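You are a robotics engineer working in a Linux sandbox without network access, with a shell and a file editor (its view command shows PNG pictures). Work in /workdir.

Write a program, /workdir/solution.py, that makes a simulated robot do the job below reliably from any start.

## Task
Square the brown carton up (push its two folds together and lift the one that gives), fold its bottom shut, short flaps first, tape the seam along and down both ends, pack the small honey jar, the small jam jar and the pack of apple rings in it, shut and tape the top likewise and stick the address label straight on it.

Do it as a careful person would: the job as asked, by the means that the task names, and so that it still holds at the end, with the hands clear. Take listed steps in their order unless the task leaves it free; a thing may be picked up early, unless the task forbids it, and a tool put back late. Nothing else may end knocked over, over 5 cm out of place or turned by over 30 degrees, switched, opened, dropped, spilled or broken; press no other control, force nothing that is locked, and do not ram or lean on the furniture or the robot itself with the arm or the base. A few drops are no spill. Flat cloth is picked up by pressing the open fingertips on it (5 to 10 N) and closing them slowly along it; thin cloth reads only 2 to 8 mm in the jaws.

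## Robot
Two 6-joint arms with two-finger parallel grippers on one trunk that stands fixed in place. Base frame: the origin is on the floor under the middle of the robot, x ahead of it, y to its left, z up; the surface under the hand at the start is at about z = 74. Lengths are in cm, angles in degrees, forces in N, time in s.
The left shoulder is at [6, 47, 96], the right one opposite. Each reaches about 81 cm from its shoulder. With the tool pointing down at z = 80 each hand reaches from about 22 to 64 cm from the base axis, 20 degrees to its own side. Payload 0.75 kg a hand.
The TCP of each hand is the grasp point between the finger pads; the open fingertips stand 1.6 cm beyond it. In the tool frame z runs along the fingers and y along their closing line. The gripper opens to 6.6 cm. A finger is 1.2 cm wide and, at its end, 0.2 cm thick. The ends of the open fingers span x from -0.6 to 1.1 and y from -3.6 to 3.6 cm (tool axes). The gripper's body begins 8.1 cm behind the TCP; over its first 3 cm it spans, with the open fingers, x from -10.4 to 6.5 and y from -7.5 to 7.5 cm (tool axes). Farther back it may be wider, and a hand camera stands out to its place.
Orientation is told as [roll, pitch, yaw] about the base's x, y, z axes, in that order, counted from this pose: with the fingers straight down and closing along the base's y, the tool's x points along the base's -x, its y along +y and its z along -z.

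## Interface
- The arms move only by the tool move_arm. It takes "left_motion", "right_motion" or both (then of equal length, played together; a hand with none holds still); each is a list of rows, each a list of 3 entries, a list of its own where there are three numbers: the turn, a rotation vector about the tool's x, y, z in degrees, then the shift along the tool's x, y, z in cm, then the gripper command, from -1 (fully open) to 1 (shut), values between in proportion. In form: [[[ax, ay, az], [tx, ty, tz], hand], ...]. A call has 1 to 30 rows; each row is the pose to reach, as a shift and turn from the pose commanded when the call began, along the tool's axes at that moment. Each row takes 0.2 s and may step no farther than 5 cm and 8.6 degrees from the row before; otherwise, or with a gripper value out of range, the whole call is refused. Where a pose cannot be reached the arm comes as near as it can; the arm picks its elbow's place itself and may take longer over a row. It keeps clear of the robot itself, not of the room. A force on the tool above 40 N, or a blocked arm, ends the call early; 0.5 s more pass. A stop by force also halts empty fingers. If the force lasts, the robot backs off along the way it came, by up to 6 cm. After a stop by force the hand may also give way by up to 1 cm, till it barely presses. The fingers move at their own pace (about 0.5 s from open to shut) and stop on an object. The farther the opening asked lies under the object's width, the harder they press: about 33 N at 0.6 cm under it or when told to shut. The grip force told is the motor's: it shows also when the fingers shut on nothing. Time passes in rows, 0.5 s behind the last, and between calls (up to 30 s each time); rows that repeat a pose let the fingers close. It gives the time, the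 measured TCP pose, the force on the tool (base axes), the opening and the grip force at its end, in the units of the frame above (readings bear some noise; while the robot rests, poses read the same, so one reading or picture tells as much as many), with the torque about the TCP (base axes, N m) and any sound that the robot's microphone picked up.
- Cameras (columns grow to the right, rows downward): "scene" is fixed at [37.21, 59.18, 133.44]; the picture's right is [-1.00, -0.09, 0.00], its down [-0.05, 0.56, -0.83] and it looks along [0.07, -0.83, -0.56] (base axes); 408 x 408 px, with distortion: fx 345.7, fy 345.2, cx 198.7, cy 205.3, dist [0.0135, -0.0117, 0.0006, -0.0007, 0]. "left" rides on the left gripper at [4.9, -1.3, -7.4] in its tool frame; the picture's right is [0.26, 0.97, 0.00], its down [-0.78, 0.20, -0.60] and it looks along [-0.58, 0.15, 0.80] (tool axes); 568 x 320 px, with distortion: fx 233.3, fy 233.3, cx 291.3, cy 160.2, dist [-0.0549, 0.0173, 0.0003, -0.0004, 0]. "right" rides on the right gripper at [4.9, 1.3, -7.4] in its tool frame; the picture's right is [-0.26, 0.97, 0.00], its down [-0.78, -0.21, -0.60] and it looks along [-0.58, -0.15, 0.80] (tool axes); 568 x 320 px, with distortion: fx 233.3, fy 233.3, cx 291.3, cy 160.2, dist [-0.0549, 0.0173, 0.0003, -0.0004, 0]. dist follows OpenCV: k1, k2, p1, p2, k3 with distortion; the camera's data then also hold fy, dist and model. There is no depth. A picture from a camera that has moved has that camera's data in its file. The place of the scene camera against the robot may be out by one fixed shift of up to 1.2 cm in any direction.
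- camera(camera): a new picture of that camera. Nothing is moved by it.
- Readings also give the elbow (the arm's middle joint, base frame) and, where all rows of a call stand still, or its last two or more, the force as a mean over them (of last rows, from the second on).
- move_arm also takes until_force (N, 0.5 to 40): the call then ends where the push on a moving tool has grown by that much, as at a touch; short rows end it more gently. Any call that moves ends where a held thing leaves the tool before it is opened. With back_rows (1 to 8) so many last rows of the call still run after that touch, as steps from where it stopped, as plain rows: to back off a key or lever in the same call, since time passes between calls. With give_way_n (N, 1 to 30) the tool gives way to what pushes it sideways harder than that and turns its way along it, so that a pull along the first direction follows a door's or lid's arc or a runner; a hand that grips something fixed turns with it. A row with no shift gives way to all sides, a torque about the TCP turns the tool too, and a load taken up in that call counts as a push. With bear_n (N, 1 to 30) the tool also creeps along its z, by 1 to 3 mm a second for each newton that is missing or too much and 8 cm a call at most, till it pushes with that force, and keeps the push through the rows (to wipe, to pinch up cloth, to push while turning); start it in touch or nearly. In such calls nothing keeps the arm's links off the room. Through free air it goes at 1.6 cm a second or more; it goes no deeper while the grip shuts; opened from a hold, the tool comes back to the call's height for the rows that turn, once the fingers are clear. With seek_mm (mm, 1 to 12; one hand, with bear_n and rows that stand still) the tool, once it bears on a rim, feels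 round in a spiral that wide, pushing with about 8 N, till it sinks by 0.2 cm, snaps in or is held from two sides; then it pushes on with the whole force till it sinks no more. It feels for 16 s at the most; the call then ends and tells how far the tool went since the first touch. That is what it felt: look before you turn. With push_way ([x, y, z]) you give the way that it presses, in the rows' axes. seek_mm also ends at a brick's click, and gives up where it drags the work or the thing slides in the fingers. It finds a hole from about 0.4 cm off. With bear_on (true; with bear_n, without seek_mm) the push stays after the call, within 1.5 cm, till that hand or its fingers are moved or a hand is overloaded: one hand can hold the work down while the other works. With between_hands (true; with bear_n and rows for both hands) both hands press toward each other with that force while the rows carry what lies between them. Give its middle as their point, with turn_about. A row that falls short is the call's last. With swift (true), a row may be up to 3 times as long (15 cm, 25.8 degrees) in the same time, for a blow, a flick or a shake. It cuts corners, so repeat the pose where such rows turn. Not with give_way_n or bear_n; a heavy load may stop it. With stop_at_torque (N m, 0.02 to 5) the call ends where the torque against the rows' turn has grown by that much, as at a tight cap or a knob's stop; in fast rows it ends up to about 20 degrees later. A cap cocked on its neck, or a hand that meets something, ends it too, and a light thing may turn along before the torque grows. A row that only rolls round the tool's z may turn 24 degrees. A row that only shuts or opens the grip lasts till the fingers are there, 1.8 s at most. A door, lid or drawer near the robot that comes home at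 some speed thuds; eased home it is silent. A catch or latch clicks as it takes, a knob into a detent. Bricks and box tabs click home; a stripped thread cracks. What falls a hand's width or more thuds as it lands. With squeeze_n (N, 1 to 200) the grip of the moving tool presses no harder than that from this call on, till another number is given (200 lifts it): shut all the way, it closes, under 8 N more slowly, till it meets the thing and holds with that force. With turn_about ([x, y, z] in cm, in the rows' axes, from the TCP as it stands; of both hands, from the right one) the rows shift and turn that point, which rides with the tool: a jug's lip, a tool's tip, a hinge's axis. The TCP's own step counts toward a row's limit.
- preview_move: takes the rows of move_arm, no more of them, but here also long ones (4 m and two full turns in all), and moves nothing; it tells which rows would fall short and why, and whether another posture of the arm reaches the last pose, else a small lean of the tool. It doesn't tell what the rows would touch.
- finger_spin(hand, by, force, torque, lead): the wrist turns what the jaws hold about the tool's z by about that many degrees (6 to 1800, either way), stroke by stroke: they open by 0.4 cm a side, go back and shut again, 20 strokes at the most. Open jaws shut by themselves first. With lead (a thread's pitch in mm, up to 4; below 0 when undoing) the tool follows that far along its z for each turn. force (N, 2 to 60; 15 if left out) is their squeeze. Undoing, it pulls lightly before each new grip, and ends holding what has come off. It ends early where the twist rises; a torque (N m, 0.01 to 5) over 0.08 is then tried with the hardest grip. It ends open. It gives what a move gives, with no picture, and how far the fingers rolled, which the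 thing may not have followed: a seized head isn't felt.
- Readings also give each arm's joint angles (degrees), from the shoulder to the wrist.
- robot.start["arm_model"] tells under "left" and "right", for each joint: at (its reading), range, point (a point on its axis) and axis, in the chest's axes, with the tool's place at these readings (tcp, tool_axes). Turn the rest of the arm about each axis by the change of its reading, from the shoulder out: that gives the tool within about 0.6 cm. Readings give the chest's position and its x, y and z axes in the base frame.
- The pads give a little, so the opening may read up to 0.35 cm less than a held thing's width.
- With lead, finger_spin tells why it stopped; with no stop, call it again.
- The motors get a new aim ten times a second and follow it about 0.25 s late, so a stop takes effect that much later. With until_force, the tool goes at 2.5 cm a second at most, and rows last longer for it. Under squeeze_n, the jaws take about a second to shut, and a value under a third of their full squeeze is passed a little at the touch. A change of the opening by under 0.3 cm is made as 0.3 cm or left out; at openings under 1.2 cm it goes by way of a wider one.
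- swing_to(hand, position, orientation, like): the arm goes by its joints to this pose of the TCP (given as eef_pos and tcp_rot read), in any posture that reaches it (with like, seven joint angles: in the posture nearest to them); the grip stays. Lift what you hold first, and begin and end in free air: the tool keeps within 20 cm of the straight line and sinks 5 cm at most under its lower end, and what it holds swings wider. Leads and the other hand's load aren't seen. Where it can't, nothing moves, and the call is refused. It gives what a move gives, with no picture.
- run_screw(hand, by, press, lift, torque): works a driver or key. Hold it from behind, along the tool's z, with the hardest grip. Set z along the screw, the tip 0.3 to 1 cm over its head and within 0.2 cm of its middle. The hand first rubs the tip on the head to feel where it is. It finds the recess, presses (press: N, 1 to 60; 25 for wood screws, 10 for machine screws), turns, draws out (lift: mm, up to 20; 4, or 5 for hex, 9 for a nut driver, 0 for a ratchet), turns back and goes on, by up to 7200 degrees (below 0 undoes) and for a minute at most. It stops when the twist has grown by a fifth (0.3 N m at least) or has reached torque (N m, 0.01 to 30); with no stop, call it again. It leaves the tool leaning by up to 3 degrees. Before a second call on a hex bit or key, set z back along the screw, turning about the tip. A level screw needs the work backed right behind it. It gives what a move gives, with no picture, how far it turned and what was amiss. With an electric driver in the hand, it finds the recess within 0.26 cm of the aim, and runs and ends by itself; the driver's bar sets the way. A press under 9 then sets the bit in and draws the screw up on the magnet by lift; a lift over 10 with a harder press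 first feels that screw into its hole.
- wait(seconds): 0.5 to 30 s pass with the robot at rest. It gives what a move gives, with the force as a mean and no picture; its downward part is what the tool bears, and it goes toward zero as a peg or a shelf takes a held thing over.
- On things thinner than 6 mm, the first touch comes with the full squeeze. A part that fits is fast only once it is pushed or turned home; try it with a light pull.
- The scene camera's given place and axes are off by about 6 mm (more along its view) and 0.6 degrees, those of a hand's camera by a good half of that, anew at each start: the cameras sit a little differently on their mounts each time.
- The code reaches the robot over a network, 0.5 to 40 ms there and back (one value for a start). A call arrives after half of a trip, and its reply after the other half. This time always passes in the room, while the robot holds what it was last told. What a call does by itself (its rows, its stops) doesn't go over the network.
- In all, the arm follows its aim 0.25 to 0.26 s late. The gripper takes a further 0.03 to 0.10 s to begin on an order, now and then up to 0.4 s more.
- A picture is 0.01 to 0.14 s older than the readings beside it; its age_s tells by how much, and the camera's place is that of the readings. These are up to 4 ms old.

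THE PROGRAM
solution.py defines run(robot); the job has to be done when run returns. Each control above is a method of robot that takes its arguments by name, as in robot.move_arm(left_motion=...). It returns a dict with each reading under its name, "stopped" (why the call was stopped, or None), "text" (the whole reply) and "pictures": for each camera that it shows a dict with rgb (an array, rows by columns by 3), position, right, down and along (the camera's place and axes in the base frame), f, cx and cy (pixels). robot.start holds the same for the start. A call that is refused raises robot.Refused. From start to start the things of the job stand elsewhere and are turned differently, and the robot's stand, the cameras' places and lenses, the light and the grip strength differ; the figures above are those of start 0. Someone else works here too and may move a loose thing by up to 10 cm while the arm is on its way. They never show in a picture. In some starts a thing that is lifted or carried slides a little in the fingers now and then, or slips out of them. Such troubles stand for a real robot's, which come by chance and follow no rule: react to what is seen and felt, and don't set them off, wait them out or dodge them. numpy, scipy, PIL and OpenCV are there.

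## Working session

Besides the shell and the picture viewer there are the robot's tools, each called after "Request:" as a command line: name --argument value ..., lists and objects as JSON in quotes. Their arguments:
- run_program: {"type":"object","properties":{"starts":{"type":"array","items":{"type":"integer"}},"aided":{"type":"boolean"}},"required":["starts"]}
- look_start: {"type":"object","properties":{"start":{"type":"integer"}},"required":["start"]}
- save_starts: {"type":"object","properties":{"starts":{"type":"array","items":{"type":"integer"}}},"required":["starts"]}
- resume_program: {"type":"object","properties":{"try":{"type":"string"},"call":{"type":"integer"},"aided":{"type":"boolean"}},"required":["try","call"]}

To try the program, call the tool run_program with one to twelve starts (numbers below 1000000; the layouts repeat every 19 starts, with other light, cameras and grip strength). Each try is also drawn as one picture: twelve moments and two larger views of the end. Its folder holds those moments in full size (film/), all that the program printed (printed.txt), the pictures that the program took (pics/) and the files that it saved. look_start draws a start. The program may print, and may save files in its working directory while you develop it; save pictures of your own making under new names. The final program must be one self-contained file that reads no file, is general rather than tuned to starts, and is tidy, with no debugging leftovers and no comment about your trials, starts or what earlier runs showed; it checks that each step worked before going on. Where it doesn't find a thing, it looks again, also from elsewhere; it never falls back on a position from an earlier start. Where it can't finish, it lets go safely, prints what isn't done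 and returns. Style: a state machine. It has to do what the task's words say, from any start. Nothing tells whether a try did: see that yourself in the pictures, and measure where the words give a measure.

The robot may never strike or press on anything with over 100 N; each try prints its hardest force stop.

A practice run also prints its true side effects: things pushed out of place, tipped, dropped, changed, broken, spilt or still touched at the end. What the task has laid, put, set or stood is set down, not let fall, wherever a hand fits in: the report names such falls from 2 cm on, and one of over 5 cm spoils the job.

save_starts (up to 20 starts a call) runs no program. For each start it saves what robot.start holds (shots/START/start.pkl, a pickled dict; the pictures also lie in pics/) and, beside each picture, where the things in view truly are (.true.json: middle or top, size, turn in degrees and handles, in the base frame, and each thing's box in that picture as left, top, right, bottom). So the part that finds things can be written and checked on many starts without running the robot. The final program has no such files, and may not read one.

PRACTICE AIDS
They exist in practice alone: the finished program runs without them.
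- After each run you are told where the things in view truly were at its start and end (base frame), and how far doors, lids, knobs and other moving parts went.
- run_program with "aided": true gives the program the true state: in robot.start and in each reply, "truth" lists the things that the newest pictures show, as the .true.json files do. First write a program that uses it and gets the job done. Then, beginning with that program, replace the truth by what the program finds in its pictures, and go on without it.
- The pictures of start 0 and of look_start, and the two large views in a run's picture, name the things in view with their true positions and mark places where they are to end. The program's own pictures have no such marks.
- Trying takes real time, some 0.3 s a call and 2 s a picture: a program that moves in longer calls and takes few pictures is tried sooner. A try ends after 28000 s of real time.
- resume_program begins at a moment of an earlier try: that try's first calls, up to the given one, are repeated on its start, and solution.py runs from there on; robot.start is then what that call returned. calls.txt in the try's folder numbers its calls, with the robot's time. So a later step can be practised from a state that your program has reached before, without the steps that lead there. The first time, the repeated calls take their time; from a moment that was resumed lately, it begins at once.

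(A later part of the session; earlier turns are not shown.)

```bash
cd /workdir && wc -l dev/src/*.py
```

```text
   149 dev/src/a_geometry.py
   338 dev/src/b_robot.py
   319 dev/src/c_vision.py
   112 dev/src/d_things.py
   139 dev/src/e_poses.py
   294 dev/src/f_bench.py
   787 dev/src/g_job.py
  2138 total
```

```bash
cd /workdir && cat dev/src/g_job.py | head -430
```

```text
# ---------------------------------------------------------------- the job

FLAT = grid(np.linspace(-17, 17, 18), np.linspace(-12, 12, 13), [0.5])
GUN_ASIDE = -50  # the y at which the tape gun is out of the flat carton's way
STEPS = ("the carton is not squared up", "its bottom is not taped shut", "the goods are not all packed", "its top is not taped shut",
         "the label is not stuck on", "the tape gun is not back in its place")
MOST_VISITS = collections.defaultdict(lambda: 8, assess=90, recover=16, align=24, choose_good=30, hand_over=12, put_in=12, take_stock=16,
                                      fold_short=14, fetch_gun=12, survey=4)


class Job(Bench):
    """The state machine. Each state is a method that returns the name of the next one."""

    def __init__(self, robot):
        super().__init__(robot)
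        self.visits = collections.Counter()
        self.spot = None  # where the standing carton is worked on
        self.gun_home = None
        self.gun_held = gun_in_hand(HANGING)
        self.gun_fallen = False
        self.strips = 0  # laid on the side that is up
        self.fresh_tape = False  # whether the last of them is still to be checked
        self.taped = 0  # sides
        self.labelled = False
        self.good = None  # the one that is being packed
        self.packed = []
        self.doubts = collections.Counter()  # how often each thing has seemed to be gone

    def run(self):
        state = "survey"
        while state != "done":
            state = self.step(state)

    def step(self, state):
        self.visits[state] += 1
        if self.visits[state] > MOST_VISITS[state]:
            print(f"{state}: tried too often")
            return "give_up"
        try:
            return getattr(self, state)()
        except Exception as trouble:
            print(f"{state}: {trouble}")
            return "recover"

    def assess(self):
        """Look at the carton and choose the step that it needs next."""
        if self.carton is None:
            return "survey"
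        if self.labelled:
            return "fetch_gun" if self.gun_fallen else "done"
        if self.gun_home is None or self.lost:
            return "take_stock"
        self.find_carton()
        if self.fresh_tape:
            return "check_tape"
        if self.gun_fallen and self.taped < 2:
            return "fetch_gun"
        needed = [FEEDER, *GOODS] + [GUN] * (self.taped < 2)
        self.lost = {thing.name for thing in needed if thing.name in self.places and self.doubts[thing.name] < 3 and self.gone(thing)}
        if self.lost:
            self.doubts.update(self.lost)
            return "take_stock"
        if self.lying:
            return "stand_up" if self.carton[3] > 82 else "align"
        upright = on_bottom(self.carton)
        if self.taped > upright:
            return "take_label" if upright else "turn_over"
        packing = upright and len(self.packed) < len(GOODS)
        if self.carton[NEAR_LONG] < 25 and np.any(abs(self.carton[:3] - self.spot) > vec(1.5, 1.5, 5) * (1 if packing else 1.7)):
            return "turn_round"
        if packing:
            return "choose_good"
        if self.carton[SHORTS].min() < 35:
            return "fold_short"
        if self.carton[FAR_LONG] < 25:
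            return "fold_far_long"
        return "fold_near_long" if self.carton[NEAR_LONG] < 25 else "press_shut"

    def recover(self):
        """After a setback: put back what is still held, and draw both hands away."""
        for hand, hold in list(self.holds.items()):
            if not self.holding(hand):
                if hold.what in self.places:
                    self.places[hold.what] = np.r_[self.arms[hand].tool[:2, 3], self.places[hold.what][2:]]
                self.gun_fallen |= hold.what == GUN.name
                self.lost |= {hold.what} & set(PACKING)
                del self.holds[hand]
            elif hold.what == GUN.name:
                return "return_gun"
            else:
                self.put_back(hand)
        for hand in HANDS:
            self.withdraw(hand)
        if self.perches:
            self.park(*HANDS)
        return "assess"

    def put_back(self, hand):
        """Set what a hand holds down where the hand took it."""
        M, here = self.holds[hand].pose, self.arms[hand].tool
        if distance(here, M)[0] > 3:
            height = max(here[2, 3], M[2, 3] + 8, 102 if self.holds[hand].what in PACKING else 0)
            self.rig.go(hand, shifted(here, Z * (height - here[2, 3])), 0)
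            self.rig.glide(hand, shifted(M, Z * (height - M[2, 3])))
            self.rig.go(hand, shifted(M, 2 * Z))
        self.rig.go(hand, M, 0, step=0.5)
        self.release(hand, self.arms[hand].gap + 3)

    def give_up(self):
        """Let go of everything as gently as can be, and tell what is not done."""
        for hand in HANDS:
            with contextlib.suppress(Trouble):
                if self.holding(hand) and self.holds[hand].what == GUN.name:
                    self.lay_gun_down()
                elif self.holding(hand):
                    self.put_back(hand)
            with contextlib.suppress(Trouble):
                self.withdraw(hand)
        done = (self.carton is not None and not self.lying, self.taped > 0, len(self.packed) == len(GOODS), self.taped > 1,
                self.labelled, not self.gun_fallen)
        print("Not finished:", "; ".join(step for step, is_done in zip(STEPS, done) if not is_done))
        return "done"

    # ------------------------------------------------------------ taking stock

    def survey(self):
        """Learn from views of the flat carton what the arms and cameras are off by."""
        self.choose_perches(self.eyes.take("scene"))
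        self.park(*HANDS)
        pictures = self.look()
        place = next((place for place in (self.find_flat([picture]) for picture in pictures) if place is not None), None)
        if place is None:
            raise Trouble("the carton is not found")
        for hand in HANDS:
            pictures += self.views(hand, vec(*place[:2], TABLE), 8)
            self.park(hand)
        pictures.append(self.eyes.take("scene"))
        place, support = self.eyes.calibrate(CARTON, lying_carton, place, pictures)
        if not supported(support) or not supported(support[-1:]):
            raise Trouble("the views of the carton do not agree")
        self.carton = self.before = np.r_[place, 2]
        return "take_stock"

    def take_stock(self):
        """Find the things that have not been seen yet or are no longer at their places."""
        at_home = self.gun_home is None or np.array_equal(self.gun_home, self.places[GUN.name])
        for hand, things in (("right", [GUN]), ("left", [FEEDER, BOARD, PACK, HONEY, JAM])):
            wanted = [thing for thing in things if thing.name in self.lost or thing.name not in [*self.places, *self.packed]]
            if wanted:
                self.find_things(wanted, hand)
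        if at_home:
            self.gun_home = self.places[GUN.name]
        return "assess"

    # ------------------------------------------------------------ squaring the carton up

    def squaring_choices(self, C):
        """For the carton lying at C: the room for the right hand, then the best lean of the left one and the best slide."""
        solids = self.solids()
        yield self.room("right", [C @ fold_lift(2), backed(C @ fold_lift(2, 1), 4)], solids, HALF_OPEN), 0
        room, lean = max((min(self.room("left", [C @ fold_stop(2, lean, slide) for slide in (0, -0.7)], solids, HALF_OPEN), 2)
                          - abs(lean - 20) / 40, lean) for lean in (15, 20, 25))
        yield room, lean
        overbent = apply(C, carton_points(lying_carton((0, 0, 0, 135))))
        yield max((min(self.room("left", [C @ fold_stop(corner, lean, slide * ramp(corner, 45, 85)) for corner in (55, 70, 85, 95)], solids, HALF_OPEN),
                       self.room("right", [C @ fold_lift(corner, slide * ramp(corner, 45, 85)) for corner in (15, 30, 70, 135)], solids, HALF_OPEN),
                       clearance(overbent + slide * C[:3, 0], solids), self.best_pinch(C @ pose((slide - 7, 0, 0)))[0], 2) - slide / 40,
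                   slide) for slide in (0, 4, 8, 12))

    def best_pinch(self, T):
        """The room and the way for taking the tube that lies at T by a flap."""
        ways = [[T @ M for M in flap_pinch(turn)] for turn in (0, 15, 30)]
        return max(((min(self.room("right", way, self.solids(), 5.3), 2), way) for way in ways), key=lambda option: option[0])

    def align(self):
        """Slide the flat carton to where both hands have room at its folds."""
        if self.carton[3] > 12 or self.visits["align"] > 5 + 3 * self.visits["square"]:
            return "square"
        C, here, solids = self.frame, self.carton[:3], self.solids()
        columns = [(M, half + 30 * Z, radius) for M, half, radius in solids]
        now = min(clearance(apply(C, FLAT), columns), 0.8)

        def apart(places):
            return 2.5 + 5 * (clearance(np.vstack([apply(planar(*place), FLAT) for place in places]), columns) - now)

        def track(place):
            tracks = ([here + (place - here) * s + bulge * 4 * s * (1 - s) for s in np.linspace(0, 1, 7)] for bulge in grid([0, -3, 3], [0, -2, 2], [0]))
            return max(tracks, key=lambda places: min(apart(places), 2))

        def rooms(place):
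            yield apply(planar(*place), grid([-19], [-2, 2], [0]))[:, 0].min() - TABLE_EDGE + 1
            yield apart([place])
            yield from (room for room, _ in self.squaring_choices(planar(*place)))
            yield apart(track(place))

        places = [here] + [place for place in grid(np.arange(36, 55, 1.5), np.arange(-32, -4, 1.5), range(-120, -29, 6))
                           if np.any(abs(place - here) > (1, 1, 6))]
        target, room = best_of(places, lambda place: 0.02 * np.linalg.norm((place - here) * (1, 1, 0.3)) + 0.7 * (place is not here), rooms, 2)
        if room < 0.8 and self.places[GUN.name][1] > GUN_ASIDE - 5:
            return "clear_gun"
        if target is here:
            return "square"
        contact = apply(C, (2, 0, 2 * CARD))
        ahead, moves = unit((contact - self.arms["right"].shoulder) * (1, 1, 0)), [planar(*place) @ inverse(C) for place in track(target)]
        options = [tip(contact + 0.6 * sin(lean) * Z, leaning(lean, ahead, -ahead)) for lean in (0, 12, 24)]
        M = max(options, key=lambda M: min(self.room("right", [M, moves[-1] @ M], solids), 2))
        way = [D @ M for D in moves]
        self.approach("right", [backed(M, 9)] + way)
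        self.rig.go("right", backed(M, 1.5))
        self.rig.go("right", M, -14 * Z, step=0.5)
        for _ in range(3):
            pull = way[-1][:3, 3] - way[0][:3, 3]
            self.rig.go("right", way, -14 * Z + 5 * pull / max(np.linalg.norm(pull), 3), step=1, turn=3, hold=1)
            self.carton = np.r_[target, 2]
            self.find_carton()
            M = way[-1]
            way = [M, planar(*target) @ inverse(self.frame) @ M]
            if np.all(abs(self.carton[:3] - target) < (0.7, 0.7, 2.5)) or self.room("right", way[1:], solids) < 0:
                break
        self.rig.go("right", [backed(M, 1), backed(M, 9)], 0)
        self.park("right")
        return "assess"

    def clear_gun(self):
        """Slide the tape gun aside, out of the carton's way."""
        M = self.grip_gun()
        shift = min(GUN_ASIDE - self.places[GUN.name][1], -7) * Y
        self.rig.go("right", [shifted(M, 0.2 * Z), shifted(M, shift + 0.2 * Z), shifted(M, shift)], step=1, squeeze_n=200)
        self.places[GUN.name] = self.places[GUN.name] + np.r_[shift, 0]
        self.release("right", 4.6)
        self.rig.go("right", shifted(M, shift + 10 * Z))
        self.park("right")
        return "assess"

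    def square(self):
        """Push the folds together and lift the right one, with the left hand as a stop."""
        C, start = self.frame, self.carton[3] if self.carton[3] > 8 else 2
        u = C[:3, 0]
        _, lean, slide = (choice for _, choice in self.squaring_choices(C))
        ready = {"left": C @ fold_stop(start, lean, -0.9), "right": C @ fold_lift(start, 1.2)}
        self.travel("left", [backed(ready["left"], 12), ready["left"], C @ fold_stop(85, lean, slide)])
        self.approach("right", [backed(ready["right"], 12), ready["right"], C @ fold_lift(45), C @ fold_lift(138, slide)])
        self.rig.move({hand: (shifted(backed(M, 0.5), Z), 0, HALF_OPEN) for hand, M in ready.items()})
        self.rig.move({hand: (M, -2 * Z, None) for hand, M in ready.items()}, step=0.5, hold=1, insist=True)
        self.rig.move({"left": (C @ fold_stop(start, lean, 0.1), 2 * u - 2 * Z, None), "right": (C @ fold_lift(start), -5 * u - Z, None)},
                      step=0.4, hold=1, insist=True)
        self.arms["left"].settle()

        def push(corner):
            return np.interp(corner, [8, 17, 24, 32, 45, 75], [19 + 2 * min(self.visits["square"], 4), 15, 11, 8, 6, 4])

        def lift(corners, stops=None, slides=itertools.repeat(0)):
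            self.rig.move({"left": (stops, [push(corner) * u / 2 - 2 * Z * (stops is None) for corner in corners], None),
                           "right": ([C @ fold_lift(*stage) for stage in zip(corners, slides)],
                                     [-push(corner) * u - 5 * Z * ramp(corner, 30, 85) for corner in corners], None)}, step=0.4, hold=1, insist=True)
            if abs(self.miss("right") @ u) > 2.5:
                raise Trouble("the carton does not open")

        lift([start])
        C = shifted(C, u * np.clip(self.miss("right") @ u, -2, 1))
        for corners in ((5, 8, 12), (17, 24, 32, 45)):
            if corners[-1] > start:
                lift([corner for corner in corners if corner > start])
        self.carton[3] = max(start, 45)
        self.confirm_carton(3)
        corners = np.linspace(max(start, 45), 85, 5)
        slides = np.linspace(0, slide, 5)
        stay = self.arms["left"].goal @ inverse(fold_stop(start, lean))
        lift(corners, [stay @ fold_stop(corner, lean, shift) for corner, shift in zip(corners, slides)], slides)
        self.carton += np.r_[slide * u[:2], 0, 85 - self.carton[3]]
        self.confirm_carton(3)
        return "overbend"

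    def overbend(self):
        """Bend the tube over so far that it springs back square."""
        C = self.arms["right"].goal @ inverse(fold_lift(85))
        M, u = self.arms["left"].goal @ inverse(fold_stop(85)) @ fold_stop(95), C[:3, 0]
        self.rig.move({"left": (M, u, None), "right": (C @ fold_lift(95), -3 * u - 8 * Z, None)}, step=0.5, turn=3, insist=True)
        self.carton[3] = 95
        self.rig.wait(4)
        self.rig.go("left", backed(M, 3), 0, step=0.5, insist=True)
        self.rig.go("left", [shifted(backed(M, 4), 12 * Z), shifted(backed(M, 8), 22 * Z)], insist=True)
        self.confirm_carton(3)
        self.rig.go("right", [C @ fold_lift(corner) for corner in (105, 112, 122, 132, 139)], -2 * u - 8 * Z, step=0.5, insist=True)
        self.rig.wait(5)
        back = [shifted(C @ fold_lift(corner), u + Z) for corner in (135, 120, 105, 90)]
        self.rig.go("right", back + [backed(C @ fold_lift(85), 12)], 0, step=1.5)
        self.carton[3] = 88
        self.park(*HANDS)
        return "assess"

    def work_spot(self, rim):
        """Where the carton, with its rim at this height, is best folded and taped: x, y and yaw."""
        emptied = GOODS if rim == RIM_ON_BOTTOM else ()
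        beside_gun = self.solids((GUN, *emptied))
        solids = beside_gun + GUN.solids(self.gun_home)
        guns = [gun_at(*stage[:3]) for stage in TO_WALL[1:] + UP_WALL[1:] + DOWN_WALL[-2:] + CUT[-1:] + AWAY]
        outline = carton_points(standing_carton(vec(0, 0, 0, rim, 90, 0, 0, 0, 0))) - rim * Z

        def rooms(place):
            F = planar(*place, rim)
            yield clearance(apply(F, outline), self.solids() + solids) - 1
            yield self.room("right", [F @ G @ inverse(self.gun_held) for G in guns], beside_gun, 2.3)
            yield clearance(np.vstack([apply(F @ G, GUN_POINTS) for G in guns]), beside_gun)
            yield self.room("left", [F @ M for M in (long_ramp(1, 0), long_ramp(1, 82), longs_hold(45)[0], longs_hold(90)[0], side_hold(0.6))], solids)
            yield self.room("right", [F @ M for M in (short_hook(1, 0), short_hook(-1, 0), short_hook(-1, 104), long_ramp(-1, 0), long_ramp(-1, 82))], solids)
            if rim == RIM_ON_FLAPS:
                yield min(self.room(hand, [F @ pose((0, 0, -6)) @ corner_grip(end, 47, away) for away in (0, 4)], solids)
                          for hand, end in zip(HANDS, (-1, 1)))

        places = grid(np.arange(36, 45), np.arange(-26, -7), range(-66, -33, 4))
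        return best_of(places, lambda place: 0.03 * np.linalg.norm((place - (39, -17, -50)) * (1, 1, 0.3)), rooms, 2)

    def stand_up(self):
        """Take the tube by a bottom flap and stand it bottom up."""
        C, corner = self.frame, self.carton[3]
        _, way = self.best_pinch(C @ pose((14 * cos(corner) - 7, 0, 14 * sin(corner) - 14)))
        M = way[-1]
        middle = C @ pose((7 * cos(corner) - 7, 0, CARD + 7 * sin(corner)))
        self.spot, _ = self.work_spot(RIM_ON_FLAPS)
        held = inverse(middle) @ M
        lifted = [shifted(M, 5 * Z), shifted(about(M[:3, 3], C[:3, 0], -20) @ M, 16 * Z)]
        down = planar(*self.spot, TABLE + 11.9) @ pose(R=rx(-90)) @ held
        self.approach("right", way + lifted + self.arms["right"].glide_way(lifted[-1], shifted(down, 9 * Z)))
        self.rig.go("right", way, jaws=5.3, step=1.5, turn=4)
        self.grip("right", "carton", 200, 0.05, 0.8)
        self.rig.go("right", lifted, step=1.5, turn=4)
        self.rig.glide("right", shifted(down, 9 * Z))
        self.rig.go("right", shifted(down, 2 * Z))
        self.rig.go("right", down, step=0.5)
        self.carton = np.r_[self.spot, RIM_ON_FLAPS, 180 - corner, np.zeros(4)]
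        self.release("right", 4.5)
        self.rig.go("right", shifted(down, 9 * Z))
        self.park("right")
        return "assess"

    # ------------------------------------------------------------ shutting one side

    def fold_short(self):
        """Hook a short flap that still stands and bend it well over."""
        F, end, angles = self.frame, 1 if self.carton[FAR_SHORT] < 35 else -1, np.linspace(0, 104, 18)
        way = [F @ short_hook(end, angle) for angle in angles]
        self.approach("right", [shifted(way[0], 6 * Z)] + way[::6])
        self.rig.go("right", shifted(way[0], Z), jaws=0, hold=1)
        self.rig.go("right", way[0], -9 * Z, step=0.5)
        self.rig.go("right", way, [-Z * np.interp(angle, [10, 55, 85], [10, 9, 3]) - 2 * end * cos(angle) * F[:3, 0] for angle in angles], step=0.5)
        self.rig.wait(3)
        self.rig.go("right", shifted(way[-1], 13 * Z), 0)
        self.carton[FAR_SHORT if end > 0 else NEAR_SHORT] = 55
        self.park("right")
        return "assess"

    def wedge(self, hand, side):
        """Lay a hand across a long flap and wedge that inward. Returns the way back."""
        F, angles = self.frame, np.linspace(0, 82, 21)
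        way = [F @ long_ramp(side, angle) for angle in angles]
        back = -way[0][:3, 2]
        self.travel(hand, [shifted(way[0], 4 * back + 6 * Z)] + way[::5])
        if hand == "right":
            self.confirm_carton()
        self.rig.go(hand, shifted(way[0], 1.2 * Z), jaws=0, hold=1)
        self.rig.go(hand, way[0], -8 * Z, step=0.5)
        self.rig.go(hand, way, [-Z * np.interp(angle, [30, 70], [11, 6]) - 2 * side * cos(angle) * F[:3, 1] for angle in angles], step=0.5)
        self.carton[SHORTS] = 84
        self.carton[FAR_LONG if side > 0 else NEAR_LONG] = 46
        return [shifted(way[i], 1.5 * Z) for i in (16, 12, 8)] + [shifted(way[8], 7 * back + 7 * Z)]

    def fold_far_long(self):
        """Hold both short flaps down with the right hand and fold the far long one over them with the left."""
        F = self.frame
        self.approach("right", [F @ shorts_hold(12), F @ shorts_hold(0)])
        self.rig.go("right", F @ shorts_hold(5))
        self.rig.go("right", F @ shorts_hold(-0.1, -4.6), -5 * Z, step=0.5)
        back = self.wedge("left", 1)
        self.rig.go("right", [F @ shorts_hold(10, -3), F @ shorts_hold(14, 4)], 0)
        self.rig.wait(4)
        self.rig.go("left", back, 0, step=1.5)
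        self.park(*HANDS)
        return "assess"

    def fold_near_long(self):
        back = self.wedge("right", -1)
        self.rig.wait(4)
        self.rig.go("right", back, 0, step=1.5)
        self.park("right")
        return "assess"

    def press_shut(self):
        """Press both long flaps flat with the left hand, which stays on them."""
        F = self.frame
        angles = (45, 55, 65, 75, 90)
        way, openings = zip(*((F @ M, opening) for M, opening in map(longs_hold, angles)))
        self.approach("left", [shifted(way[0], 8 * Z), way[-1], F @ side_hold(0.6)])
        self.rig.go("left", shifted(way[0], 1.5 * Z))
        self.rig.go("left", way[0], -8 * Z, step=0.5)
        self.rig.go("left", way, [-Z * np.interp(angle, [45, 90], [9, 19]) for angle in angles], openings, step=0.4, hold=1)
        self.carton[LONGS + SHORTS] = 90
        self.find_carton()
        if self.miss("left")[2] > 1 or self.carton[LONGS].min() < 75:
            raise Trouble("the flaps do not lie flat")
        self.before[LONGS] = 46
        return "take_gun"

    def grip_gun(self):
        """Grip the lying gun by its handle, close to the roll."""
        arm = self.arms["right"]

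        def grip_pose():
            q = arm.solve(planar(*self.places[GUN.name]) @ pose(2.9 * Z) @ GUN_GRIP, None if self.perched("right") else arm.q)
            return arm.forward(np.r_[q[:5], np.clip(q[5] - arm.offset[5], -171, 171) + arm.offset[5]])

        self.park("right")
        M = grip_pose()
        self.travel("right", [backed(M, 10), M])
        self.close_look(GUN, "right")
        M = grip_pose()
        self.rig.go("right", [backed(M, 6), M], jaws=4.6, step=1.5)
        self.grip("right", GUN.name, 15, 1.7, 2.9)
        return M

    def take_gun(self):
        """Lift the gun; it swings down between the fingertips until its handle rests against the hand."""
        M = self.grip_gun()
        ahead = M[:3, 0]
        top = shifted(M, 25 * Z + 6 * ahead)
        self.rig.go("right", [shifted(M, 13 * Z + 4 * ahead), top], 3 * Z, step=1)
        self.rig.go("right", about(top[:3, 3], np.cross(Z, ahead), -25) @ top)
        self.rig.go("right", hold=6, squeeze_n=200)
        self.gun_held = gun_in_hand(HANGING)
        self.rig.glide("right", self.frame @ gun_at(17, 8, 0) @ inverse(self.gun_held))
```

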